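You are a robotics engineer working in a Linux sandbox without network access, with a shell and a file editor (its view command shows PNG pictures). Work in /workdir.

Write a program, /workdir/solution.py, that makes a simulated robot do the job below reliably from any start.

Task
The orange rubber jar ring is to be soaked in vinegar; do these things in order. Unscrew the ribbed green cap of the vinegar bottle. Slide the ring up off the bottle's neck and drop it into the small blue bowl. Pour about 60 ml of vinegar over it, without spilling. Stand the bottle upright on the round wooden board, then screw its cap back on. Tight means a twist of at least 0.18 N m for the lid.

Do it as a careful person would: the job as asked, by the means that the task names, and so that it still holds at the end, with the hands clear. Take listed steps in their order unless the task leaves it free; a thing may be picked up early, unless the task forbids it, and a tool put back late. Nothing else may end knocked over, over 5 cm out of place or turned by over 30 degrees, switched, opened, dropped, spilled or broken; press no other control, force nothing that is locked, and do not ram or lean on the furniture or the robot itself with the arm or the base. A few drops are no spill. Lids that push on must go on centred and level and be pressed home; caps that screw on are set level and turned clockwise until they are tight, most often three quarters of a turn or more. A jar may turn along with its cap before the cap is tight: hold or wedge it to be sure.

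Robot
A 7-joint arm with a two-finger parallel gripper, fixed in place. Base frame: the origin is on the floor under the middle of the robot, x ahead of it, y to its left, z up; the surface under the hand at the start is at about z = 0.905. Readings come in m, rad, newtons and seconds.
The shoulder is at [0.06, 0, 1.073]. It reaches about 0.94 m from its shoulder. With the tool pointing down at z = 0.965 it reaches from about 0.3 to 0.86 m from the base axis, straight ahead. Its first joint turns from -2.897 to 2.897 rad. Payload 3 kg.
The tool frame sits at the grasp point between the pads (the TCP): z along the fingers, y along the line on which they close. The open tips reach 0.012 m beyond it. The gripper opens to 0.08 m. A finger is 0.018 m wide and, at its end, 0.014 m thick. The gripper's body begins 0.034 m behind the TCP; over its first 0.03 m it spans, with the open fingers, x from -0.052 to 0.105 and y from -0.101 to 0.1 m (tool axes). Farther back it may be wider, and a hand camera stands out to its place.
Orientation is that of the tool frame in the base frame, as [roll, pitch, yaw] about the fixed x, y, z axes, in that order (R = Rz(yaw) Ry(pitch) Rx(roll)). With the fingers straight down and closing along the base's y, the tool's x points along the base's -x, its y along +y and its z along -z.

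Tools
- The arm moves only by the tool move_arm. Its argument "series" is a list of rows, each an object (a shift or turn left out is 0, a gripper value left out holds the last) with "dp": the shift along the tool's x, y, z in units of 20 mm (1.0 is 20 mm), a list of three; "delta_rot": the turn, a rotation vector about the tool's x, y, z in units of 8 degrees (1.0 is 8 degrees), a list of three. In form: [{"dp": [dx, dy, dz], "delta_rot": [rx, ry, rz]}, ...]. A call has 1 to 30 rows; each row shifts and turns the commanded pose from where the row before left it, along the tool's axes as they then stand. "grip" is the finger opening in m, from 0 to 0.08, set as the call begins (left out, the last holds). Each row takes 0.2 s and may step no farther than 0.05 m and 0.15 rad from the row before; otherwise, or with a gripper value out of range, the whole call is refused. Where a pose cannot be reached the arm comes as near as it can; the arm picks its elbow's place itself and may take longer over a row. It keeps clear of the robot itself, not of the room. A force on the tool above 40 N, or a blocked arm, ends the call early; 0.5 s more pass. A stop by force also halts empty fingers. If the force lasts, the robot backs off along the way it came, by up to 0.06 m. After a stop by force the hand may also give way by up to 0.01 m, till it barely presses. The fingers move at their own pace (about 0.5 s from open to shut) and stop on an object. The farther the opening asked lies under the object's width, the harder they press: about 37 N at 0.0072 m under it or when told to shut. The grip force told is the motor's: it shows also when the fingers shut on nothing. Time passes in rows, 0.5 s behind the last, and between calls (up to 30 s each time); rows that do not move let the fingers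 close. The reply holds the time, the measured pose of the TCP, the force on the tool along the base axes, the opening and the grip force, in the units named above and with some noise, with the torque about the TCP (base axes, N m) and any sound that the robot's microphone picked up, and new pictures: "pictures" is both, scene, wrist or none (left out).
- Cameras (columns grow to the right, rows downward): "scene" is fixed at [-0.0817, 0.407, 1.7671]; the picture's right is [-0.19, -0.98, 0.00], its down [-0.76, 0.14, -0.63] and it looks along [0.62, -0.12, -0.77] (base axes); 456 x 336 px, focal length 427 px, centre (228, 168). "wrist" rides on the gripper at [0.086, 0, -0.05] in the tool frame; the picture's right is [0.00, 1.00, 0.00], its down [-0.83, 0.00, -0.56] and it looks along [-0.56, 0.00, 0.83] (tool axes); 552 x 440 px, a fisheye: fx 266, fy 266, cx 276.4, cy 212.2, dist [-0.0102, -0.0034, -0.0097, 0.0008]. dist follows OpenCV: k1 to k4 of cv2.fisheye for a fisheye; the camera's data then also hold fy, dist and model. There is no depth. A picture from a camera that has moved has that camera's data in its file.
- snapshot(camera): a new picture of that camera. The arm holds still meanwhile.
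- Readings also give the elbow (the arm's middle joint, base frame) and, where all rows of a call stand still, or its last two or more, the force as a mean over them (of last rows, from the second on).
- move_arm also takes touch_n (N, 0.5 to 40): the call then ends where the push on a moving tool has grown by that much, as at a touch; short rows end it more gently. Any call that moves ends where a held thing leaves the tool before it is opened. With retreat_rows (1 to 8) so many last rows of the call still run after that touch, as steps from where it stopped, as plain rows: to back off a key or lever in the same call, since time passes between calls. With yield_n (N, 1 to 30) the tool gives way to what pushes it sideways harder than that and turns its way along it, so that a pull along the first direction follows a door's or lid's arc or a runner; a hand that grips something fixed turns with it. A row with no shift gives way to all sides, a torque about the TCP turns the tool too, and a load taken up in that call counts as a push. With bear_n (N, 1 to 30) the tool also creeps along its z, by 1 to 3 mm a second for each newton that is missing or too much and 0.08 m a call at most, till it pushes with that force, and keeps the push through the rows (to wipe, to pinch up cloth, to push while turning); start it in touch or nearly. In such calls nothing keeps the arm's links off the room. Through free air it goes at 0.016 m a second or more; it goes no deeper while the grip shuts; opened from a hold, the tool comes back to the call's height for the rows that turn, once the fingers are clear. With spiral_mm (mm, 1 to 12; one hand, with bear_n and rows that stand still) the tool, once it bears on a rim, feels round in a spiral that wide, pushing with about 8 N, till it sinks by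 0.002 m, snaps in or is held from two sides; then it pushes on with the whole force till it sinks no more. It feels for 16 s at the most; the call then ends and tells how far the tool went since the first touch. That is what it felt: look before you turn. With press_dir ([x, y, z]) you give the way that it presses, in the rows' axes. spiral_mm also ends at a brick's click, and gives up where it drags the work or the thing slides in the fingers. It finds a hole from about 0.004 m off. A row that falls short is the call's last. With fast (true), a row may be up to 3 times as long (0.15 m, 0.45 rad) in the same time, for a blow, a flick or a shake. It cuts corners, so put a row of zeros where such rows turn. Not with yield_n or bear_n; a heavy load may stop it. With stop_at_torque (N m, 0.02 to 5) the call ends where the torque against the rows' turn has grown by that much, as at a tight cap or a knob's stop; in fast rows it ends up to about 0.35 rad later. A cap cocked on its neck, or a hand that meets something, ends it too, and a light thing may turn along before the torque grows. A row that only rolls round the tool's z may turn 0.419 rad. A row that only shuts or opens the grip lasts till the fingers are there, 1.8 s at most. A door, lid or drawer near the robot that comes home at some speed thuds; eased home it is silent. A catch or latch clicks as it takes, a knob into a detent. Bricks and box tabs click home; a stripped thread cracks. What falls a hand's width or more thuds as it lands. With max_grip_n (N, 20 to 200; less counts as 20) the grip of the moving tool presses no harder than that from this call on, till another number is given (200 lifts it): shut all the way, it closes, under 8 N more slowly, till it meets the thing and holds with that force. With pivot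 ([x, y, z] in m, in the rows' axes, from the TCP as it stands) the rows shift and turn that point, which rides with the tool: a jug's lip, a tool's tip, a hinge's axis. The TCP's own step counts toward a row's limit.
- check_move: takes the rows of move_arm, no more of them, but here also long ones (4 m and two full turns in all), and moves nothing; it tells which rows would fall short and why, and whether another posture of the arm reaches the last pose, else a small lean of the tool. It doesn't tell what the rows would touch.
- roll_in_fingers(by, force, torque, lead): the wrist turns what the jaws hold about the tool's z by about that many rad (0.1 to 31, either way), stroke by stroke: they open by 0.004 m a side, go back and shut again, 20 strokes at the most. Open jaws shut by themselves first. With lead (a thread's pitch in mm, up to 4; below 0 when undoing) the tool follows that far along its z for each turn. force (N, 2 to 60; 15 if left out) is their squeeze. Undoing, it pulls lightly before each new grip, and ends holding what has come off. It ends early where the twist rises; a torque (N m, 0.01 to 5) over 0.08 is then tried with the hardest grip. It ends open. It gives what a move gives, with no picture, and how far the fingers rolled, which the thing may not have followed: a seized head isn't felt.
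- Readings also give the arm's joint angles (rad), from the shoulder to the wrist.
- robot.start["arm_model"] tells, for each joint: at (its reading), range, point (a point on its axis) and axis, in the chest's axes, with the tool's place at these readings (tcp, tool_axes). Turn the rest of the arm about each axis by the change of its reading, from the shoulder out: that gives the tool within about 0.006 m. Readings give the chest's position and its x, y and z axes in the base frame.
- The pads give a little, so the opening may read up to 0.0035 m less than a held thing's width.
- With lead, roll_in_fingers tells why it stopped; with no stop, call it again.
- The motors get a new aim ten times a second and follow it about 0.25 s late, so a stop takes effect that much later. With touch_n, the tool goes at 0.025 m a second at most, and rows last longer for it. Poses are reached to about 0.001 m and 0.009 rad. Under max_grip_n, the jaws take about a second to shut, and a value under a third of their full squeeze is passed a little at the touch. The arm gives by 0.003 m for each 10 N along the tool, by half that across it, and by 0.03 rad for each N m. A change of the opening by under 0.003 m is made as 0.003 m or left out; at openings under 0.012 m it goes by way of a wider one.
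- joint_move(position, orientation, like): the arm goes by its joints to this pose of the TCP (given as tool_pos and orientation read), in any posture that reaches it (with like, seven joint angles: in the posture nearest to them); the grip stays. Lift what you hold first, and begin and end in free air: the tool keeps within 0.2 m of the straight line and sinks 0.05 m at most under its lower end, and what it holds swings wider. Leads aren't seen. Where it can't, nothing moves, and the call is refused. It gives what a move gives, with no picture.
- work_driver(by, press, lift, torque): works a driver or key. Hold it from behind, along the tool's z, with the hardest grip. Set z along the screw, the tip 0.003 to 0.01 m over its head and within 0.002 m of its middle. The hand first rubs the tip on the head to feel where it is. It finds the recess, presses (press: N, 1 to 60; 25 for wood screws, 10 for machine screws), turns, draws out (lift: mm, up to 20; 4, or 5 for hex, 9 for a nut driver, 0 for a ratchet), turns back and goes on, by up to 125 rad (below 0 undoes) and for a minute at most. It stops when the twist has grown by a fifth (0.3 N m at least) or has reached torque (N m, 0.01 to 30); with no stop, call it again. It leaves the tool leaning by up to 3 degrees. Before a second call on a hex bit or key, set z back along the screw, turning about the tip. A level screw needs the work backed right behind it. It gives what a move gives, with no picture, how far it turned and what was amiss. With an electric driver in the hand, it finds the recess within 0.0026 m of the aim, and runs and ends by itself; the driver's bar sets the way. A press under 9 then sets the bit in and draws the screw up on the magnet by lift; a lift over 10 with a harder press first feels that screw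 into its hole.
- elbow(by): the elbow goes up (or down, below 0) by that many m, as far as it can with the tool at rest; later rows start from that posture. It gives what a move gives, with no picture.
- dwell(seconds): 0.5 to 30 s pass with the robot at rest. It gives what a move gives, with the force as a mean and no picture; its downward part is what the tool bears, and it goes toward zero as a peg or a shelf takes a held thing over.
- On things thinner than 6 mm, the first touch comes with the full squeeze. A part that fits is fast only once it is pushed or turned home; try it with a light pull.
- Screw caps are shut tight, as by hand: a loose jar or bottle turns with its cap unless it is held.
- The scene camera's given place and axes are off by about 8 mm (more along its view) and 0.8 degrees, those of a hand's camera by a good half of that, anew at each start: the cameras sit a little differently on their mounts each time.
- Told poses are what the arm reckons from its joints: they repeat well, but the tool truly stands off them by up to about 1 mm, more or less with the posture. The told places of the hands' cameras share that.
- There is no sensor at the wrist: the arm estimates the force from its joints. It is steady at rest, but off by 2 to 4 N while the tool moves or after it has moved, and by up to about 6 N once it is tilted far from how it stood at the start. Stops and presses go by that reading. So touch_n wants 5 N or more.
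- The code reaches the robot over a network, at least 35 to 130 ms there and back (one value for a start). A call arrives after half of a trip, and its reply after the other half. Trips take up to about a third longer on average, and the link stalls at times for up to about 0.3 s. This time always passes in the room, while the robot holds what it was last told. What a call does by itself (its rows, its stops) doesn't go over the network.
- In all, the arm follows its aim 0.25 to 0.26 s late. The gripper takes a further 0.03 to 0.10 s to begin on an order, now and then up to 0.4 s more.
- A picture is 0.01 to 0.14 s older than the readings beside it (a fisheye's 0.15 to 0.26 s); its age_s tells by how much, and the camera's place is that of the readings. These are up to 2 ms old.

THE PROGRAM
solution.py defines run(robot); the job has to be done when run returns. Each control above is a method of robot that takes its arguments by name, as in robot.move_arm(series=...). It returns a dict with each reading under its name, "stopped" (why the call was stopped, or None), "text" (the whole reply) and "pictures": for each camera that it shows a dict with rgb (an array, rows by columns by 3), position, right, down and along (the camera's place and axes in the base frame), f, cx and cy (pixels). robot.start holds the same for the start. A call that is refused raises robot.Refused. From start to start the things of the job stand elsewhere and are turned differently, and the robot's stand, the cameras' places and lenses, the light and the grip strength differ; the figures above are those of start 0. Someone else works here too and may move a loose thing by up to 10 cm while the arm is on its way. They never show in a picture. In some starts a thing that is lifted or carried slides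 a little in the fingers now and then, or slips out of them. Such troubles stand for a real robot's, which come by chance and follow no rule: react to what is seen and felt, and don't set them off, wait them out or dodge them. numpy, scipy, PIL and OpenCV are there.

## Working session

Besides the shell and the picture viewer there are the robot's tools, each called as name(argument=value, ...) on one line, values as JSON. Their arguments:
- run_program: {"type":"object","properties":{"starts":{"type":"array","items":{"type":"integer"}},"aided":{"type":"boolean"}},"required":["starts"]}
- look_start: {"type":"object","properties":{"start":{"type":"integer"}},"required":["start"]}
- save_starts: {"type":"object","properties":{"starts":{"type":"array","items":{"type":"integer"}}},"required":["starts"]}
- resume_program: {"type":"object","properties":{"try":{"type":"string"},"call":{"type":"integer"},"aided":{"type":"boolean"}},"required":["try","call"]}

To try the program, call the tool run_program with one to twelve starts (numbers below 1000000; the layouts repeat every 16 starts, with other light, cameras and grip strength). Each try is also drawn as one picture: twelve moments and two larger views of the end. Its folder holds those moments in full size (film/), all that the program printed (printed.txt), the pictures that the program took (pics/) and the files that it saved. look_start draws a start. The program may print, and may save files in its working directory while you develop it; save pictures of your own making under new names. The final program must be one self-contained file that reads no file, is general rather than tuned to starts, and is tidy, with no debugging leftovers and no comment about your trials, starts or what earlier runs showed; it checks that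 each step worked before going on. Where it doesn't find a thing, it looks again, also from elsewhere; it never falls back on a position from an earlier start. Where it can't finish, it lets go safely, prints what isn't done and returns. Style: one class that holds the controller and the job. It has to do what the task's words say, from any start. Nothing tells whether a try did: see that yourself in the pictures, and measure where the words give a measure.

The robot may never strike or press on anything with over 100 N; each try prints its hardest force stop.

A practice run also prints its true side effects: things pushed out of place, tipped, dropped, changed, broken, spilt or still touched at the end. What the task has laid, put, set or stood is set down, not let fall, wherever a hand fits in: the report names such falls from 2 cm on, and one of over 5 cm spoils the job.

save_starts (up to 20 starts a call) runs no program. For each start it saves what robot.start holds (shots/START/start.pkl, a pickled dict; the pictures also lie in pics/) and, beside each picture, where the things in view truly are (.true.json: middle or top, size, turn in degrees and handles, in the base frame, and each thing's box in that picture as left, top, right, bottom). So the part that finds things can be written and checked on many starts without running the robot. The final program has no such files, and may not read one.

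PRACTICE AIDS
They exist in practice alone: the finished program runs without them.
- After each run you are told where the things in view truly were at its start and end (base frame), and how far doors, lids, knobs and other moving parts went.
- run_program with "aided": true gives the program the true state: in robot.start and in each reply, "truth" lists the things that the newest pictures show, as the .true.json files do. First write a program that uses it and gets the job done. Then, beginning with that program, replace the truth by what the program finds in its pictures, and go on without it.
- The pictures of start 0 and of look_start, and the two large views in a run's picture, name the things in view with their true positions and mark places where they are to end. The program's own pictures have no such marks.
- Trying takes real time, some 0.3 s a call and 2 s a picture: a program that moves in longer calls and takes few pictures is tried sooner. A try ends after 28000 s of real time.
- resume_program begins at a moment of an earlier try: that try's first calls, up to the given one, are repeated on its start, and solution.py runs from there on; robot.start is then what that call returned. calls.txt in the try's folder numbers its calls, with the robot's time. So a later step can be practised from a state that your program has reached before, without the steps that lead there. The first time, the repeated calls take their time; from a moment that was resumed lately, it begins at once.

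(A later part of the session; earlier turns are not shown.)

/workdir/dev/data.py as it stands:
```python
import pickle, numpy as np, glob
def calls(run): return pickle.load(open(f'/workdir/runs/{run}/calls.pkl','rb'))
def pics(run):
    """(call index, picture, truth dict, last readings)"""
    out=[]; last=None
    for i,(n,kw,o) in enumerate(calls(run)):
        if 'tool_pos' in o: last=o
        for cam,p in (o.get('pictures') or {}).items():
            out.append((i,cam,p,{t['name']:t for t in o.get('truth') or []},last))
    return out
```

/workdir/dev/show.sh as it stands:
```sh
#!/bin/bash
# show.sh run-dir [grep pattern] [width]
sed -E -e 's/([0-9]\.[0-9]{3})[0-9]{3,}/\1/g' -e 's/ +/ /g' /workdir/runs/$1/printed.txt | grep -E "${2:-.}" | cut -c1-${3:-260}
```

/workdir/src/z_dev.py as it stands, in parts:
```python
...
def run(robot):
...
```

```bash
cd /workdir/dev && python3 - <<'E'
from data import *
np.set_printoptions(precision=4,suppress=True,linewidth=200)
C=calls('014_start4')
for i in range(104,112):
    n,kw,o=C[i]
    T={t['name']:t for t in o.get('truth') or []}
    print(i,n,{k:v for k,v in kw.items() if k!='series'},len(kw.get('series',[])),np.sum([r['dp'] for r in kw['series']],0)*20 if 'series' in kw else '',o.get('clock'),o.get('tool_pos'),o.get('ft_force'),o.get('grip_width'),o.get('joint angles'),T.get('condiment bottle',{}).get('centre'),T.get('round cheese board',{}).get('centre'))
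for s in (1,7,10,12):
    print(s); import subprocess; print(subprocess.run(f"./show.sh 014_start{s} 'stood|>> check' 330",shell=True,capture_output=True,text=True).stdout)
E
cat ../runs/014_start4/calls.txt | sed -n 105,113p | cut -c1-200
```

```text
104 joint_move {'position': [0.6715565881093105, 0.3720329499675275, 1.104], 'orientation': [-1.7191438051488666, -1.5707963267948966, 0.0], 'like': [0.3488977576744906, 0.37840740471060835, -0.020768643538845225, 1.8629381811052512, 1.8875514140821392, 1.2066732031206784, 0.8436350748689998]} 0  122.8 [0.6713, 0.3718, 1.1043] [-0.9, 3.0, -10.6] 0.0636 [0.309, 0.377, 0.024, 1.862, 1.874, 1.199, 0.845] [0.671, 0.374, 1.106] [0.672, 0.375, 0.912]
105 snapshot {'camera': 'wrist'} 0  None None None None None [0.671, 0.374, 1.106] [0.672, 0.375, 0.912]
106 move_arm {} 3 [-50.   0.   0.] 124.2 [0.6717, 0.3719, 1.0552] [0.0, 1.5, -9.9] 0.0636 [0.297, 0.457, 0.031, 1.864, 1.897, 1.223, 0.763] [0.672, 0.375, 1.057] [0.672, 0.375, 0.912]
107 move_arm {'touch_n': 8} 1 [-30.   0.   0.] 126.0 [0.6716, 0.3725, 1.0341] [-1.1, 2.4, -7.0] 0.0636 [0.325, 0.494, 0.0, 1.862, 1.915, 1.246, 0.731] [0.672, 0.375, 1.035] [0.672, 0.375, 0.912]
108 move_arm {'grip': 0.08} 1 [0. 0. 0.] 127.8 [0.6715, 0.3719, 1.0334] [-1.5, 2.6, -0.9] 0.0798 [0.323, 0.494, 0.0, 1.862, 1.915, 1.246, 0.731] [0.664, 0.374, 1.035] [0.672, 0.375, 0.912]
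109 move_arm {} 5 [ -0.1  -0.  -85. ] 129.6 [0.6591, 0.2882, 1.0323] [-1.7, 1.4, -1.4] 0.0798 [0.222, 0.412, -0.049, 1.998, 1.827, 1.37, 0.71] [0.662, 0.372, 1.035] [0.672, 0.375, 0.912]
110 move_arm {} 4 [150.   0.  -0.] 131.0 [0.6589, 0.288, 1.1829] [0.9, 0.0, -2.9] 0.0798 [0.222, 0.178, -0.037, 1.962, 1.758, 1.293, 0.981] [0.662, 0.372, 1.035] [0.672, 0.375, 0.912]
111 snapshot {'camera': 'wrist'} 0  None None None None None [0.662, 0.372, 1.035] [0.672, 0.375, 0.912]
1
[116] 126.4s stood [-0.0001 -0.0002 -0.0001] | p [0.5854 0.0918 1.0339] F [-4.1, -0.3, -2.4] T [-0.03, 0.31, -0.2] w 0.0646 40.7 con[0.586, 0.094, 1.036] y161 t0 lid[0.425, 0.251, 0.914] y154 t0 rub[0.265, 0.407, 0.913] y-146 t0
[120] 130.3s >> check_bowl [-0.23 0. -0.19 2.18 1.42 1.78 0.95] | p [0.571 0.0082 1.1846] F [-2.1, -1.1, 0.6] T [0.12, 0.22, -0.05] w 0.0794 0.0 con[0.585, 0.094, 1.035] y161 t0 lid[0.425, 0.251, 0.914] y154 t0 rub[0.265, 0.407, 0.913] y-146 t0

7
[104] 118.0s stood [ 0.0005 -0.0004 0. ] | p [ 0.7306 -0.2952 1.034 ] F [-1.3, 1.9, -3.8] T [-0.39, 0.11, 0.06] w 0.0638 31.8 con[0.734, -0.295, 1.035] y64 t0 lid[0.719, -0.089, 0.914] y150 t0 rub[0.697, 0.221, 0.913] y134 t0
[108] 122.6s >> check_bowl [-0.34 0.12 -0.38 2.04 1.94 1.12 0.92] | p [ 0.6484 -0.3183 1.1831] F [-1.5, 1.7, -0.2] T [-0.3, -0.04, -0.04] w 0.0802 0.1 con[0.734, -0.295, 1.035] y64 t0 lid[0.719, -0.089, 0.914] y150 t0 rub[0.697, 0.221, 0.913] y134 t0

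10
[175] 213.2s stood [ 0.0003 -0.0002 -0.0002] | p [0.6787 0.3379 1.0338] F [-2.2, -2.2, 1.0] T [-0.43, 0.16, -0.03] w 0.0651 30.5 con[0.68, 0.341, 1.036] y-138 t0 lid[0.494, 0.422, 0.914] y133 t0 rub[0.299, 0.516, 0.917] y-120 t7
[179] 217.2s >> check_bowl [ 0.33 0.15 -0.21 2. 1.77 1.32 0.98] | p [0.6619 0.2544 1.1844] F [-2.5, -2.6, 3.2] T [-0.25, 0.15, -0.42] w 0.0799 0.1 con[0.68, 0.341, 1.035] y-138 t0 lid[0.494, 0.422, 0.914] y133 t0 rub[0.299, 0.516, 0.917] y-120 t7

12
[111] 118.8s stood [0.0001 0.0003 0. ] | p [0.4603 0.3117 1.034 ] F [0.0, -2.9, -4.6] T [-0.53, -0.07, -0.05] w 0.0654 35.9 con[0.462, 0.309, 1.036] y98 t0 lid[0.563, 0.482, 0.914] y62 t0 rub[0.416, 0.668, 0.923] y-123 t159
[115] 122.8s >> check_bowl [ 1.17 0.24 0.09 1.87 -1.25 2.09 -0.94] | p [0.4083 0.3787 1.1843] F [0.0, -3.5, -0.5] T [-0.41, -0.29, 0.06] w 0.0795 0.1 con[0.463, 0.309, 1.035] y98 t0 lid[0.563, 0.482, 0.914] y62 t0 rub[0.416, 0.668, 0.923] y-123 t159

105 122.9 s snapshot
106 124.2 s move_arm
107 126.0 s move_arm
108 127.8 s move_arm
109 129.6 s move_arm
110 131.0 s move_arm
111 131.1 s snapshot
112 132.9 s joint_move
113 134.7 s joint_move
```

```bash
cd /workdir/dev && for s in 1 4 7 12; do ./show.sh 014_start$s '[0-9]s pour' 400 | sed -E 's/\| p.*//' | sed -E 's/^\[[0-9]+\] //; s/ pour//' | paste - - ; echo; done; python3 - <<'E'
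from data import *
for s in (1,4,7,10,12):
    T=[t['round cheese board']['yaw'] for i,c,p,t,l in pics(f'014_start{s}') if 'round cheese board' in t]; print(T[0],T[-1])
E
```

```text
82.1s 67.0 [-1.95 -1.84 -5.29] 0.0 0.0 	85.0s 70.0 [-2.36 -0.52 -7.4 ] 0.0 0.0 
87.8s 73.0 [-3.22 -0.98 -6.16] 0.0 0.0 	90.7s 76.0 [-2.55 -2.5 -5.12] 0.0 0.0 
93.5s 79.0 [-3.51 -0.91 -6.87] 2.0 4.4 	96.3s 80.5 [-2.47 -2.3 -7.82] -25.3 -49.1 
99.2s 83.5 [-3.3 -2.59 -5.56] 10.1 -43.4 	100.2s 83.5 [-3.31 -2.59 -5.5 ] 6.1 -37.3 
101.3s 83.5 [-3.3 -2.59 -5.44] 5.5 -31.2 	102.3s 83.5 [-3.3 -2.58 -5.4 ] 4.0 -27.2 
103.4s 83.5 [-3.31 -2.58 -5.36] 3.7 -23.2 	104.4s 83.5 [-3.31 -2.59 -5.35] 0.0 -23.2 
107.3s 86.5 [-2.51 -2.29 -5.91] 16.5 14.4 	108.3s 86.5 [-2.5 -2.29 -5.8 ] 11.1 25.5 
109.4s 86.5 [-2.5 -2.3 -5.72] 7.3 33.6 	110.4s 86.5 [-2.49 -2.29 -5.66] 6.1 39.6 
111.5s 86.5 [-2.5 -2.29 -5.62] 3.7 43.7 	112.5s 86.5 [-2.52 -2.3 -5.58] 4.0 47.7 
113.5s 86.5 [-2.51 -2.3 -5.56] 2.0 49.7 	116.4s 88.0 [-2.3 -1.33 -5.95] 6.4 65.6 
120.3sed 72.009 	

88.6s 67.0 [ -1.79 2.42 -10.58] 0.0 0.0 	91.7s 70.0 [ -0.9 4.06 -10.24] 0.0 0.0 
94.9s 73.0 [-0.91 3.82 -9.11] 0.0 0.0 	98.0s 76.0 [ -0.01 1.29 -11.66] 0.0 0.0 
101.2s 79.0 [ 0.27 2.26 -12.09] 0.0 0.0 	104.4s 82.0 [ 0.42 3.96 -10.96] 0.0 0.0 
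107.9s 85.0 [ 0.48 2.88 -10.11] 7.6 20.4 	109.0s 85.0 [ 0.48 2.87 -10.05] 5.5 26.5 
110.1s 85.0 [ 0.47 2.87 -10.01] 3.7 30.5 	111.3s 85.0 [ 0.46 2.84 -9.94] 5.9 37.6 
112.4s 85.0 [ 0.42 2.81 -9.91] 2.8 40.6 	115.5s 86.5 [-0.66 1.98 -8.69] 4.2 52.7 
116.6s 86.5 [-0.63 2. -8.61] 7.3 60.8 	120.6sed 68.125 

89.7s 67.0 [-1.55 1.6 -6.03] 0.0 0.0 	92.8s 70.0 [-2.35 1.76 -5.5 ] 1.8 4.4 
95.7s 71.5 [-2.03 1.55 -6.1 ] -1.8 1.4 	98.6s 74.5 [-2.29 1.52 -6.27] 0.9 2.3 
101.5s 77.5 [-1.7 1.72 -5.92] 7.1 18.7 	102.6s 77.5 [-1.72 1.72 -5.9 ] 1.8 20.8 
105.6s 79.0 [-2.3 2.14 -5.26] 5.5 34.8 	106.7s 79.0 [-2.32 2.12 -5.25] 0.9 35.9 
109.6s 82.0 [-2.6 2.1 -5.11] 11.0 61.4 	113.2sed 72.465 

85.2s 67.0 [ 0.4 -4.33 -6.89] 0.0 0.0 	88.0s 70.0 [-0.67 -3.16 -6.15] 0.0 0.0 
90.9s 73.0 [-0.65 -2.91 -6.53] 0.0 0.0 	93.7s 76.0 [-1.93 -3.42 -7.95] 0.0 0.0 
96.6s 79.0 [-0.72 -3.44 -6.95] 0.0 0.0 	99.5s 82.0 [-0.67 -2.76 -6.34] 1.8 4.2 
102.3s 83.5 [-1.17 -2.41 -7.33] 1.0 7.5 	105.3s 85.0 [-0.57 -3.11 -7.04] 7.1 24.5 
106.4s 85.0 [-0.59 -3.14 -7.01] 2.8 27.5 	109.2s 86.5 [-1.03 -2.88 -6.67] 11.1 53.4 
113.0sed 64.475 	

130.0 129.0
46.0 45.0
-7.0 -9.0
56.0 55.0
168.0 167.0
```

```bash
cd /workdir; wc -l src/*.py dev/*.py; cat src/a_head.py src/b_motion.py
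```

```text
  120 src/a_head.py
   90 src/b_motion.py
  157 src/c_plan.py
  142 src/d1_camera.py
   66 src/d2_things.py
   42 src/d_truth.py
  364 src/e_job.py
    3 src/f_tail.py
   60 src/z_dev.py
   82 dev/base.py
   22 dev/cam.py
   10 dev/data.py
   19 dev/e1.py
   32 dev/e10.py
   14 dev/e2.py
   25 dev/e3.py
   27 dev/e4.py
   23 dev/e5.py
   10 dev/e6.py
   15 dev/e7.py
   12 dev/e8.py
   36 dev/e9.py
   47 dev/fake.py
   20 dev/kin.py
   16 dev/mont.py
   13 dev/t_cal.py
   34 dev/t_cal2.py
   39 dev/t_cal3.py
   15 dev/t_cap.py
   23 dev/t_det.py
   12 dev/t_lay.py
    8 dev/t_plan.py
   19 dev/t_tall.py
   17 dev/vis.py
 1634 total
"""Soaks a jar ring in vinegar.

The robot unscrews the bottle's cap, slides the ring off the neck into the bowl, pours 60 ml over it,
stands the bottle on the board and screws the cap back on. Lengths are in metres, angles in radians.
"""
import itertools

import cv2
import numpy as np
from scipy.optimize import least_squares
from scipy.spatial.transform import Rotation

UP = np.array([0.0, 0.0, 1.0])
DEG = np.pi / 180

# The things of the job. Heights count from what the thing stands on.
TABLE_GUESS = 0.905
BOTTLE_R, NECK_R, BOTTLE_H, SHOULDER_H = 0.033, 0.0135, 0.233, 0.165
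CAP_R, CAP_H, CAP_SEAT = 0.016, 0.018, 0.218
RING_R, RING_HOLE_R, RING_SEAT = 0.030, 0.023, 0.1725
BOWL_R, BOWL_H = 0.065, 0.066
BOARD_R, BOARD_H = 0.075, 0.014

# The hand as spheres in the tool frame: x, y, z, radius.
FINGER_SPHERES = [(0, y, z, 0.012) for y in (-0.047, 0.047) for z in (0.0, -0.02)]
HAND_SPHERES = [(0, y, -0.068, 0.035) for y in (-0.068, -0.025, 0.025, 0.068)] + [
    (0.045, 0, -0.07, 0.033), (0.083, 0, -0.062, 0.027), (0, 0, -0.13, 0.055), (0, 0, -0.19, 0.055),
    (0, 0, -0.25, 0.055)]

# Round parts: the tint that shows them, the slope of a faint edge, and whether the tint rises outward at each radius.
GREEN, BLUE, LIGHT = 0, 1, 2
CIRCLES = {
    'ring': (GREEN, 25.0, {RING_R: 1, RING_HOLE_R: -1}),
    'band': (GREEN, 40.0, {0.0165: -1, 0.013: 1}),
    'bowl': (BLUE, 12.0, {BOWL_R + 0.001: -1}),
    'board': (LIGHT, 10.0, {BOARD_R: -1}),
}

GRASP_H = 0.115         # where the fingers take the bottle's body
GRASP_BACK = 0.003      # how far short of the bottle's axis they stay
WANTED_ML = 60.0
NEWTON_PER_ML = 0.0099


def turn(vector):
    """The rotation matrix of a rotation vector."""
    return Rotation.from_rotvec(vector).as_matrix()


def unturn(matrix):
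    """The rotation vector of a rotation matrix."""
    return Rotation.from_matrix(matrix).as_rotvec()


def way(heading):
    """The level unit vector with this heading."""
    return np.array([np.cos(heading), np.sin(heading), 0.0])


def attitude(heading, tilt, roll=0.0):
    """Tool axes whose z leans by tilt from straight down toward heading; at roll 0 the camera is on top."""
    z = way(heading) * np.sin(tilt) - UP * np.cos(tilt)
    x = way(heading) * np.cos(tilt) + UP * np.sin(tilt)
    return np.column_stack([x, np.cross(z, x), z]) @ turn([0, 0, roll])


def roll_pitch_yaw(matrix):
    """Angles about the fixed axes, well defined also for a level tool."""
    yaw = np.arctan2(matrix[1, 0], matrix[0, 0]) if np.hypot(matrix[0, 0], matrix[1, 0]) > 1e-6 else 0.0
    rest = turn([0, 0, -yaw]) @ matrix
    return [float(np.arctan2(-rest[1, 2], rest[1, 1])), float(np.arctan2(-rest[2, 0], rest[0, 0])), float(yaw)]


def between(start, end, step, swing):
    """The poses after start on the straight way to end, at most step and swing apart."""
    (p0, r0), (p1, r1) = start, end
    spin = unturn(r0.T @ r1)
    count = max(1, int(np.ceil(max(np.linalg.norm(p1 - p0) / step, np.linalg.norm(spin) / swing) - 1e-9)))
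    return [(p0 + (p1 - p0) * k / count, r0 @ turn(spin * k / count)) for k in range(1, count + 1)]


def at(place, height):
    """The point at this height over a place."""
    return np.array([place[0], place[1], height])


def level_grid(middle, reach, cell):
    """A square of points round middle, x growing with the rows and y with the columns."""
    steps = np.arange(-round(reach / cell), round(reach / cell) + 1) * cell
    return middle + np.stack(np.meshgrid(steps, steps, [0.0], indexing='ij'), -1)[:, :, 0]


def level_hit(origins, rays, height):
    """Where rays meet the level plane at this height."""
    return origins + rays * ((height - origins[..., 2]) / rays[..., 2])[..., None]


def ramp(values, zero, one):
    return np.clip((values - zero) / (one - zero), 0, 1)


def blur(image, sigma):
    return cv2.GaussianBlur(image, (0, 0), sigma)


def apart(a, b):
    """The level distance between two places."""
    return float(np.hypot(a[0] - b[0], a[1] - b[1]))



def shifted(lines, count):
    """Each line's values so many places farther out."""
    return lines[:, np.clip(np.arange(lines.shape[1]) + count, 0, lines.shape[1] - 1)]

def green_edge(colours, tints, cell):
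    step, gap = max(1, round(0.0004 / cell)), max(1, round(0.0013 / cell))
    change = np.linalg.norm(shifted(colours, step) - shifted(colours, -step), axis=2)
    change *= np.clip((shifted(tints[..., 0], -gap) - shifted(tints[..., 0], gap) - 0.1) / 0.25, 0, 1)
    return change / np.maximum(change.max(1, keepdims=True), 10)

class Job:
    """The controller and the job. A step that cannot go on raises RuntimeError."""

    def __init__(self, robot):
        self.robot = robot
        self.load_arm(robot.start)
        self.note(robot.start)
        self.aim = (self.p, self.r)                 # the pose last commanded
        self.table = TABLE_GUESS
        self.mount = np.zeros(6)                    # how far the wrist camera sits off its told pose
        self.bottle = self.bowl = self.board = None  # the middles of their feet
        self.cap = None                             # likewise, while it lies on the table
        self.held = None
        self.wood = {}                              # the tints of wood, for each camera
        self.poured = 0.0

    # ------------------------------------------------------------------ moving

    def note(self, reply):
        self.reply = reply
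        self.p = np.array(reply['tool_pos'])
        self.r = Rotation.from_euler('xyz', reply['orientation']).as_matrix()
        self.q = np.array(reply['joint angles'])
        self.force = np.array(reply['ft_force'])
        self.width = reply['grip_width']
        return reply

    def follow(self, poses, **options):
        """Runs the tool through these poses and tells whether it got to the last one."""
        for first in range(0, len(poses), 30):
            start, rows = self.aim, []
            for p, r in poses[first:first + 30]:
                rows.append({'dp': (self.aim[1].T @ (p - self.aim[0]) / 0.02).tolist(),
                             'delta_rot': (unturn(self.aim[1].T @ r) / (8 * DEG)).tolist()})
                self.aim = (p, r)
            reply = self.note(self.robot.move_arm(series=rows, **options))
            stop = reply['stopped']
            if 'out of reach' in reply['text']:
                self.aim = (self.p, self.r)
                raise RuntimeError('the arm fell short of a pose')
            if stop and 'measured one' in stop:
                self.aim = (self.p, self.r)
            elif 'bear_n' in options:
                push = self.r @ options['press_dir']
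                given = self.p - self.give(self.r) @ self.force
                self.aim = (self.aim[0] + push * (push @ (given - self.aim[0])), self.r if stop else self.aim[1])
            elif stop:
                line = self.aim[0] - start[0]
                self.aim = (start[0] + line * (line @ (self.p - start[0])) / (line @ line + 1e-12), self.aim[1])
            if stop and 'passed its limit' in stop and 'bear_n' not in options:
                raise RuntimeError('the hand met something')
            if stop:
                return False
        return True

    @staticmethod
    def give(r):
        """How far the arm yields to each newton, as a matrix in the base frame."""
        return r @ np.diag([0.00015, 0.00015, 0.0003]) @ r.T

    def go(self, p, r=None, step=0.04, swing=0.14, **options):
        return self.follow(between(self.aim, (p, self.aim[1] if r is None else r), step, swing), **options)

    def go_exactly(self, p, r=None, step=0.02):
        """Goes to a pose in free air and takes up what the arm is left short of it."""
        self.go(p, r, step)
        if np.linalg.norm(self.p - p) > 0.0008:
            self.aim = (self.p, self.aim[1])
            self.go(p, r, step)

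    def grip(self, opening):
        self.follow([self.aim], grip=opening)
        return self.width

    def travel(self, paths, meant=()):
        """Goes to the first pose of the best of these paths and gives its index, or None if none will do."""
        chosen = self.choose(paths, meant)
        if chosen is None:
            return None
        index, route = chosen
        ps, rs, _, _ = self.forward(route)
        ps[-1], rs[-1] = paths[index][0]
        for q, p, r in zip(route, ps, rs):
            self.note(self.robot.joint_move(position=p.tolist(), orientation=roll_pitch_yaw(r), like=q.tolist()))
            self.aim = (p, r)
            if self.reply['stopped']:
                self.aim = (self.p, self.r)
                raise RuntimeError('the arm was stopped on its way')
        return index
```

```bash
cd /workdir; cat src/c_plan.py src/d1_camera.py src/d2_things.py
```

```text
    # ------------------------------------------------------------------ kinematics and planning

    def load_arm(self, start):
        model, chest = start['arm_model'], np.array(start['chest position'])
        self.rest = np.array(model['at'])
        self.limits = np.array(model['range']).T
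        self.pivots = np.array(model['point']) + chest
        self.axes = np.array(model['axis']) / np.linalg.norm(model['axis'], axis=1)[:, None]
        self.rest_p = np.array(model['tcp']) + chest
        self.rest_r = turn(unturn(np.array(model['tool_axes']).T))
        self.shoulder = self.pivots[1]

    def bearing(self, place):
        return np.arctan2(place[1] - self.shoulder[1], place[0] - self.shoulder[0])

    def forward(self, q):
        """Tool positions, tool axes, joint points and joint axes for a stack of postures."""
        rot, shift = np.tile(np.eye(3), (len(q), 1, 1)), np.zeros((len(q), 3))
        points, axes = np.empty((len(q), 7, 3)), np.empty((len(q), 7, 3))
        for i in range(7):
            points[:, i], axes[:, i] = rot @ self.pivots[i] + shift, rot @ self.axes[i]
            cross = np.cross(np.eye(3), self.axes[i])
            angle = (q[:, i] - self.rest[i])[:, None, None]
            rot = rot @ (np.eye(3) + np.sin(angle) * cross + (1 - np.cos(angle)) * (cross @ cross))
            shift = points[:, i] - rot @ self.pivots[i]
        return rot @ self.rest_p + shift, rot @ self.rest_r, points, axes

    def solve(self, q, p, r, rounds):
        """Least-change inverse kinematics for a stack of poses: postures, errors left and dexterity."""
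        for k in range(rounds + 1):
            now_p, now_r, points, axes = self.forward(q)
            error = np.concatenate([p - now_p, 0.3 * unturn(r @ now_r.transpose(0, 2, 1))], 1)
            jacobian = np.concatenate([np.cross(axes, now_p[:, None] - points), 0.3 * axes], 2)
            square = jacobian.transpose(0, 2, 1) @ jacobian
            if k < rounds:
                change = (jacobian @ np.linalg.solve(square + 1e-4 * np.eye(6), error[..., None]))[..., 0]
                change *= np.minimum(1, 0.5 / (np.abs(change).max(1, keepdims=True) + 1e-9))
                q = np.clip(q + change, *self.limits)
        return q, np.linalg.norm(error, axis=1), np.sqrt(np.abs(np.linalg.eigvalsh(square)[:, 0]))

    def obstacles(self):
        """What stands on the table, as named upright cylinders: place, radius, top."""
        found = []
        if self.bottle is not None and self.held != 'bottle':
            found += [('bottle', self.bottle, BOTTLE_R, self.bottle[2] + SHOULDER_H + 0.01),
                      ('bottle', self.bottle, CAP_R, self.bottle[2] + CAP_SEAT + CAP_H)]
        if self.bowl is not None:
            found.append(('bowl', self.bowl, BOWL_R, self.table + BOWL_H))
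        if self.board is not None:
            found.append(('board', self.board, BOARD_R, self.table + BOARD_H))
        if self.cap is not None:
            found.append(('cap', self.cap, CAP_R, self.cap[2] + CAP_H))
        return found

    def held_spheres(self):
        if self.held == 'bottle':
            return ([(h - GRASP_H, 0, GRASP_BACK, BOTTLE_R) for h in (0.03, 0.07, 0.11, 0.14)]
                    + [(h - GRASP_H, 0, GRASP_BACK, 0.02) for h in (0.18, 0.22)])
        return {'cap': [(0, 0, 0.004, 0.02)], 'ring': [(0, 0, 0, 0.038)]}.get(self.held, [])

    def clearance(self, q, meant=()):
        """The least gap of arm, hand and held thing for a stack of postures.

        The hand may come close to what is named in meant; the arm never may.
        """
        p, r, points, axes = self.forward(q)
        tips = np.array(FINGER_SPHERES + self.held_spheres())
        hand = np.vstack([tips, HAND_SPHERES])
        elbow, wrist = points[:, 3], points[:, 4]
        arm = np.stack([elbow, (elbow + wrist) / 2, wrist + 0.05 * axes[:, 5], wrist - 0.05 * axes[:, 5]], 1)
        centres = np.concatenate([p[:, None] + hand[:, :3] @ r.transpose(0, 2, 1), arm], 1)
        radii = np.concatenate([hand[:, 3], [0.09, 0.075, 0.068, 0.068]])
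        gaps = centres[..., 2] - radii - self.table
        if 'table' in meant:
            gaps[:, :len(tips)] = 1.0
        for name, place, radius, top in self.obstacles():
            side = np.linalg.norm(centres[..., :2] - place[:2], axis=-1) - radius
            gap = np.hypot(np.maximum(side, 0), np.maximum(centres[..., 2] - top, 0)) - radii
            if name in meant:
                gap[:, :len(tips) + 6] = 1.0
            gaps = np.minimum(gaps, gap)
        return gaps.min(1)

    def seeds(self, place):
        bearing = self.bearing(place)
        return np.array([self.q] + [[bearing - 0.5 * swivel, 0.4, swivel, 1.6, forearm, 1.4, hand]
                                    for swivel in (-0.8, 0.0, 0.8) for forearm in (-1.4, 0.0, 1.4)
                                    for hand in (-2.6, -0.8, 1.0)])

    def rate(self, paths, meant=()):
        """Ranks the ways to run through any of these equally long lists of poses.

        Gives (cost, index of the path, first posture, last posture), cheapest first.
        """
        seeds = self.seeds(paths[0][0][0])
        ps = np.array([[p for p, _ in path] for path in paths])
        rs = np.array([[r for _, r in path] for path in paths])
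        index = np.repeat(np.arange(len(paths)), len(seeds))
        first, error, _ = self.solve(np.tile(seeds, (len(paths), 1)), ps[index, 0], rs[index, 0], 16)
        keep = error < 1e-3
        first, index = first[keep], index[keep]
        q, cost = first, np.zeros(len(first))
        for k in range(ps.shape[1]):
            if not len(q):
                return []
            q, error, dexterity = self.solve(q, ps[index, k], rs[index, k], 3)
            room = np.minimum(q - self.limits[0], self.limits[1] - q)
            room[:, 3] = np.minimum(room[:, 3], q[:, 3] - 0.5)
            gap = self.clearance(q, meant)
            elbow = self.forward(q)[2][:, 3, 2] - self.shoulder[2]
            cost = np.maximum(cost, 2 * np.exp(-room / 0.15).sum(1) + 3 * np.exp(-np.maximum(gap, 0) / 0.02)
                              + 0.04 / (dexterity + 1e-3) + 0.5 * np.exp(-elbow / 0.1) + 3 * np.maximum(0, -0.3 - q[:, 1]))
            keep = (error < 1e-3) & (room.min(1) > 0.08) & (gap > 0.008) & (q[:, 1] > -0.75) & (elbow > 0.05)
            q, first, index, cost = q[keep], first[keep], index[keep], cost[keep]
        return [(cost[i], index[i], first[i], q[i]) for i in np.argsort(cost)]

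    def raised(self, q, rise):
        """The posture near q that holds the tool so much higher and a little nearer."""
        p, r, _, _ = self.forward(q[None])
        return self.solve(q[None], p + rise * (UP - 0.3 * way(self.bearing(p[0]))), r, 8)[0][0]

    def leg(self, start, goal, least_gap):
        """The stops of a clear move by the joints from start to goal, or None."""
        line = np.linspace(start, goal, 25)
        ps, rs, _, _ = self.forward(line)
        if self.clearance(line).min() < least_gap or (self.held == 'bottle' and rs[:, 2, 0].min() < np.cos(20 * DEG)):
            return None
        for stops in ([24], [12, 24], [6, 12, 18, 24]):
            parts = [ps[a:b + 1] for a, b in zip([0] + stops, stops)]
            if all(np.linalg.norm(part - np.linspace(part[0], part[-1], len(part)), axis=1).max() < 0.15
                   and part[:, 2].min() > min(part[0, 2], part[-1, 2]) - 0.035 for part in parts):
                return list(line[stops])
        return None

    def route(self, start, goal):
        """Postures that lead from start to goal clear of everything, going higher where they must, or None."""
        least_gap = min(0.03, self.clearance(np.array([start, goal])).min() - 0.003)
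        for first, middle, last in ((0, 0, 0), (0, 0.1, 0), (0.2, 0, 0), (0, 0, 0.2), (0, 0.22, 0), (0.2, 0, 0.2),
                                    (0.2, 0.3, 0.2)):
            vias = [self.raised(q, rise) for q, rise in ((start, first), ((start + goal) / 2, middle), (goal, last))
                    if rise]
            legs = [self.leg(a, b, least_gap) for a, b in zip([start] + vias, vias + [goal])]
            if all(legs):
                return np.array(sum(legs, []))
        return None

    def choose(self, paths, meant=()):
        """The best path that the arm can get to from where it is: its index and the route, or None."""
        reluctance = 0.3 if self.held == 'bottle' else 0.1
        ranked = [(cost + reluctance * np.abs(first - self.q).max(), index, first)
                  for cost, index, first, _ in self.rate(paths, meant)]
        for _, index, first in sorted(ranked, key=lambda item: item[0])[:60]:
            route = self.route(self.q, first)
            if route is not None:
                return index, route
        return None


    # ------------------------------------------------------------------ cameras

    def look(self):
        """A new picture of the wrist camera, taken once the arm has settled."""
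        self.follow([self.aim] * 2, pictures='wrist')
        return self.tagged(self.reply['pictures']['wrist'])

    def tagged(self, picture):
        """A wrist picture together with the hand's state, which tells what the hand hides in it."""
        return dict(picture, hand=(self.p, self.r, self.width))

    def eye(self, picture, mount=None):
        """Where a picture's camera stands, and its axes as rows."""
        place, axes = np.array(picture['position']), np.array([picture['right'], picture['down'], picture['along']])
        if 'hand' not in picture:
            return place, axes
        mount = self.mount if mount is None else mount
        return place + mount[:3] @ axes, turn(mount[3:6]) @ axes

    def pixels(self, picture, points):
        """Where points show in a picture, and whether they are in view and not behind the hand."""
        place, axes = self.eye(picture)
        x, y, z = np.moveaxis((points - place) @ axes.T, -1, 0)
        if picture.get('model') == 'fisheye':
            off = np.hypot(x, y) + 1e-12
            angle = np.arctan2(off, z)
            scale = angle * np.polyval([*picture['dist'][::-1], 1], angle ** 2) / off
            seen = angle < 1.02
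        else:
            scale, seen = 1 / np.maximum(z, 1e-3), z > 0
        u, v = picture['cx'] + picture['f'] * scale * x, picture['cy'] + picture.get('fy', picture['f']) * scale * y
        rows, columns = picture['rgb'].shape[:2]
        seen &= (u > 1) & (u < columns - 2) & (v > 1) & (v < rows - 2)
        if 'hand' in picture:
            p, r, width = picture['hand']
            origin, ray = (place - p) @ r, (points - place) @ r
            share = -origin[0] / np.minimum(ray[..., 0], -1e-6)
            side, ahead = np.abs(origin[1] + share * ray[..., 1]) - width / 2, origin[2] + share * ray[..., 2]
            seen &= ~((share < 1.1) & ((ahead < -0.022) | ((ahead < 0.022) & (side > -0.006) & (side < 0.036))))
        return u.astype(np.float32), v.astype(np.float32), seen

    def sample(self, picture, points, image=None):
        """The colours (or the values of an image made from the picture) at a grid of points, and which are seen."""
        u, v, seen = self.pixels(picture, points)
        image = picture['rgb'].astype(np.float32) if image is None else image
        return cv2.remap(image, u, v, cv2.INTER_LINEAR, borderMode=cv2.BORDER_REPLICATE), seen

    def grain(self, picture, grid):
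        """The fine pattern of what lies on a level grid, and where it is seen steeply enough."""
        grey, seen = self.sample(picture, grid, np.log(picture['rgb'].mean(2, dtype=np.float32) + 10))
        ray = grid - self.eye(picture)[0]
        seen &= np.hypot(ray[..., 0], ray[..., 1]) < -1.3 * ray[..., 2]
        fine = blur(grey, 1.0) - blur(grey, 4.0)
        return fine / np.sqrt(blur(fine ** 2, 8.0) + 0.006 ** 2), seen

    def matches(self, pictures, middle, reach):
        """Patches of the table that two of the pictures share: their indices, the two places and the sharpness."""
        cell, half = 0.0016, 14
        grid = level_grid(at(middle, self.table), 0.36, cell)
        slack = int(reach / cell) + 1
        grains = [self.grain(picture, grid) for picture in pictures]
        inner = [cv2.erode(seen.astype(np.uint8), np.ones((2 * half + 3,) * 2), borderValue=0) for _, seen in grains]
        stations = range(half + slack, len(grid) - half - slack, 22)
        found = []
        for a, b in itertools.combinations(range(len(pictures)), 2):
            for i, j in itertools.product(stations, stations):
                if not (inner[a][i, j] and inner[b][i, j]):
                    continue
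                patch = grains[a][0][i - half:i + half + 1, j - half:j + half + 1]
                wide = half + slack
                fit = cv2.matchTemplate(grains[b][0][i - wide:i + wide + 1, j - wide:j + wide + 1], patch,
                                        cv2.TM_CCOEFF_NORMED)
                row, column = np.unravel_index(fit.argmax(), fit.shape)
                if fit[row, column] < 0.7 or not (0 < row < 2 * slack and 0 < column < 2 * slack):
                    continue
                n = fit[row - 1:row + 2, column - 1:column + 2].astype(float)
                skew = (n[0, 2] + n[2, 0] - n[0, 0] - n[2, 2]) / 4
                bend = np.array([[2 * n[1, 1] - n[0, 1] - n[2, 1], skew], [skew, 2 * n[1, 1] - n[1, 0] - n[1, 2]]])
                bend += 1e-3 * np.eye(2)
                if np.linalg.eigvalsh(bend)[0] > 1e-3:
                    rest = np.linalg.solve(bend, [n[2, 1] - n[0, 1], n[1, 2] - n[1, 0]]) / 2
                    shift = (np.array([row, column]) - slack + np.clip(rest, -1, 1)) * cell
                    found.append((a, b, grid[i, j], grid[i, j] + [*shift, 0], np.linalg.cholesky(bend / 0.2)))
        return found

    def calibrate(self, pictures, middle):
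        """Finds how the wrist camera sits, and the table's height, by making the table's grain agree between views.

        Gives the places where it agrees, which are bare table, or None if they are too few.
        """
        usual, spread = np.append(np.zeros(6), TABLE_GUESS), np.array([0.008] * 3 + [0.01] * 4)
        for reach, scales in ((0.035, (0.006, 0.003, 0.0015)), (0.008, (0.001, 0.0006, 0.0006))):
            found = self.matches(pictures, middle, reach)
            if len(found) < 60:
                return None
            a, b, first, second, sharpness = (np.array(column) for column in zip(*found))
            places, axes = (np.array(column) for column in zip(*map(self.eye, pictures)))
            sight = np.einsum('nij,nj->ni', axes[a], first - places[a])

            def misfit(x):
                """How far each patch, carried from its first view to its second, lands from where it was found."""
                new_places, new_axes = (np.array(column) for column in zip(*(self.eye(each, x) for each in pictures)))
                spot = level_hit(new_places[a], np.einsum('nij,ni->nj', new_axes[a], sight), x[6])
                ray = np.einsum('nij,nj->ni', (axes.transpose(0, 2, 1) @ new_axes)[b], spot - new_places[b])
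                return np.einsum('nij,ni->nj', sharpness, (level_hit(places[b], ray, self.table) - second)[:, :2])

            x = np.append(self.mount, self.table)
            for scale in scales:
                weight = 0.3 / np.hypot(scale, np.linalg.norm(misfit(x), axis=1, keepdims=True) ** 2 / scale)
                x = least_squares(lambda x: np.append(weight * misfit(x), (x - usual) / spread), x, x_scale=spread,
                                  max_nfev=3).x
            agree = np.linalg.norm(misfit(x), axis=1) < 0.001
            self.debug = (len(found), agree.sum(), np.median(np.linalg.norm(misfit(x), axis=1)))
            self.mount, self.table = x[:6], x[6]
        return first[agree] if agree.sum() >= 50 else None

    def tall_things(self, pictures):
        """Places where something rises high over the table, by stereo along a row of side-looking pictures."""
        greys = [np.log(picture['rgb'].mean(2, dtype=np.float32) + 10) for picture in pictures]
        nearness = np.arange(0.2, 5.0, 0.09)
        found = []
        for k in range(len(pictures) - 1):
            place = (self.eye(pictures[k])[0] + self.eye(pictures[k + 1])[0]) / 2
            along = self.eye(pictures[k])[1][2] + self.eye(pictures[k + 1])[1][2]
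            rise, heading = np.meshgrid(np.arange(-0.6, 0.27, 0.005), np.arange(-0.6, 0.6, 0.005), indexing='ij')
            heading += np.arctan2(along[1], along[0])
            rays = np.dstack([np.cos(heading), np.sin(heading), rise])
            fits = []
            for near in nearness:
                (a, seen_a), (b, seen_b) = (self.sample(pictures[i], place + rays / near, greys[i]) for i in (k, k + 1))
                a, b = np.gradient(a, axis=1), np.gradient(b, axis=1)
                fits.append(2 * blur(a * b * (seen_a & seen_b), 2.5) / (blur(a * a + b * b, 2.5) + 0.03 ** 2))
            fits = np.array(fits)
            best = fits.argmax(0)
            rival = np.where(np.abs(np.arange(len(nearness))[:, None, None] - best) > 3, fits, 0).max(0)
            found.append((place + rays / nearness[best][..., None])[(fits.max(0) > 0.7) & (fits.max(0) > rival + 0.25)])
        points = np.concatenate(found)
        points = points[(points[:, 2] > self.table + 0.12) & (np.linalg.norm(points - self.shoulder, axis=1) < 1.2)]
        cells, counts = np.unique(np.rint(points / 0.03), axis=0, return_counts=True)
        self.debug = points
        return cells[counts >= 12] * 0.03

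    # ------------------------------------------------------------------ finding things

    def tints(self, picture):
        """How much greener than red, and how much bluer than the rest, each pixel is than the wood of the room."""
        if 'tints' not in picture:
            red, green, blue = np.moveaxis(picture['rgb'].astype(np.float32) + 12, -1, 0)
            tints = np.log(np.dstack([green / red, 2 * blue / (red + green), red + green + blue]))
            key = 'hand' in picture
            if key not in self.wood:
                woody = (red > 70) & (red < 255) & (tints[..., BLUE] < np.percentile(tints[red > 70, BLUE], 70))
                self.wood[key] = np.median(tints[woody], axis=0)
            picture['tints'] = tints - self.wood[key]
        return picture['tints']

    def evidence(self, part, picture, middle, reach, cell):
        """Level maps round middle: how well a part fits at each place, and what share of it would be seen there."""
        radius = max(CIRCLES[part][2]) if part in CIRCLES else CAP_R
        margin = round((radius + 0.018) / cell)
        grid = level_grid(middle, (round(reach / cell) + margin) * cell, cell)
        tints, seen = self.sample(picture, grid, self.tints(picture))
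        ray = grid - self.eye(picture)[0]
        seen &= np.hypot(ray[..., 0], ray[..., 1]) < -2.5 * ray[..., 2]
        offsets = level_grid(np.zeros(3), margin * cell, cell)
        distance = np.linalg.norm(offsets, axis=2) + 1e-9

        def mean(image, low, high, factor=1.0):
            zone = ramp(distance, low - cell, low) * ramp(distance, high + cell, high)
            total = cv2.filter2D(np.float32(image * seen), -1, np.float32(zone * factor / zone.sum()))
            return total[margin:-margin, margin:-margin]

        if part not in CIRCLES:
            green = ramp(tints[..., GREEN], 0.25, 0.5) * ramp(tints[..., BLUE], 0.6, 0.4)
            return mean(green, 0, 0.013) - mean(green, 0.026, 0.032), mean(1.0, 0, 0.013)
        channel, faint, edges = CIRCLES[part]
        slope = np.gradient(blur(tints[..., channel], 0.7), cell)
        size = np.sqrt(slope[0] ** 2 + slope[1] ** 2 + faint ** 2)
        fit = sum(sense * mean(slope[k] / size, r, r, offsets[..., k] / distance) for r, sense in edges.items()
                  for k in (0, 1)) / len(edges)
        if part == 'board':
            # Wood on wood: its edge may run either way in the light, and its tint is the table's.
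            slope, outward = (slope[0] + 1j * slope[1]) / size, (offsets[..., 0] + 1j * offsets[..., 1]) / distance
            fit = 0.3 * fit + 0.7 * sum(mean(take(slope ** 2), radius, radius, take(outward ** 2))
                                        for take in (np.real, np.imag))
            fit *= ramp(mean(tints[..., BLUE], 0.055, 0.07) - mean(tints[..., BLUE], 0.08, 0.09), 0.25, 0.08)
        return fit, mean(1.0, radius, radius)

    def outline(self, picture, place, radius, heights, strength, reach, slack):
        """Fits the outline of an upright cylinder near a place: its place, its radius and how much of it shows.

        strength rates the edges along lines that cross the outline outward.
        """
        outward = np.array([way(heading) for heading in np.linspace(0, 2 * np.pi, 60, endpoint=False)])
        facing = outward @ (self.eye(picture)[0] - place) > radius
        cell = reach / 14
        offsets = np.arange(-1.5 * reach - slack - 8 * cell, 1.5 * reach + slack + 8 * cell, cell)
        points = place + UP * np.where(facing, *heights)[:, None, None] + outward[:, None] * (radius + offsets)[:, None]
        colours, seen = self.sample(picture, points)
        edges = strength(colours, self.sample(picture, points, self.tints(picture))[0], cell) * seen
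        shifts = level_grid(np.zeros(3), reach, cell).reshape(-1, 3)
        growths = np.linspace(-slack, slack, 2 * int(slack / cell) + 1)
        index = np.rint(((shifts @ outward.T)[:, None] + growths[:, None] - offsets[0]) / cell).astype(int)
        score = edges[np.arange(len(outward)), index].mean(2)
        weight = np.maximum(score - 0.9 * score.max(), 1e-12)
        weight /= weight.sum()
        return place + weight.sum(1) @ shifts, radius + weight.sum(0) @ growths, score.max()
```

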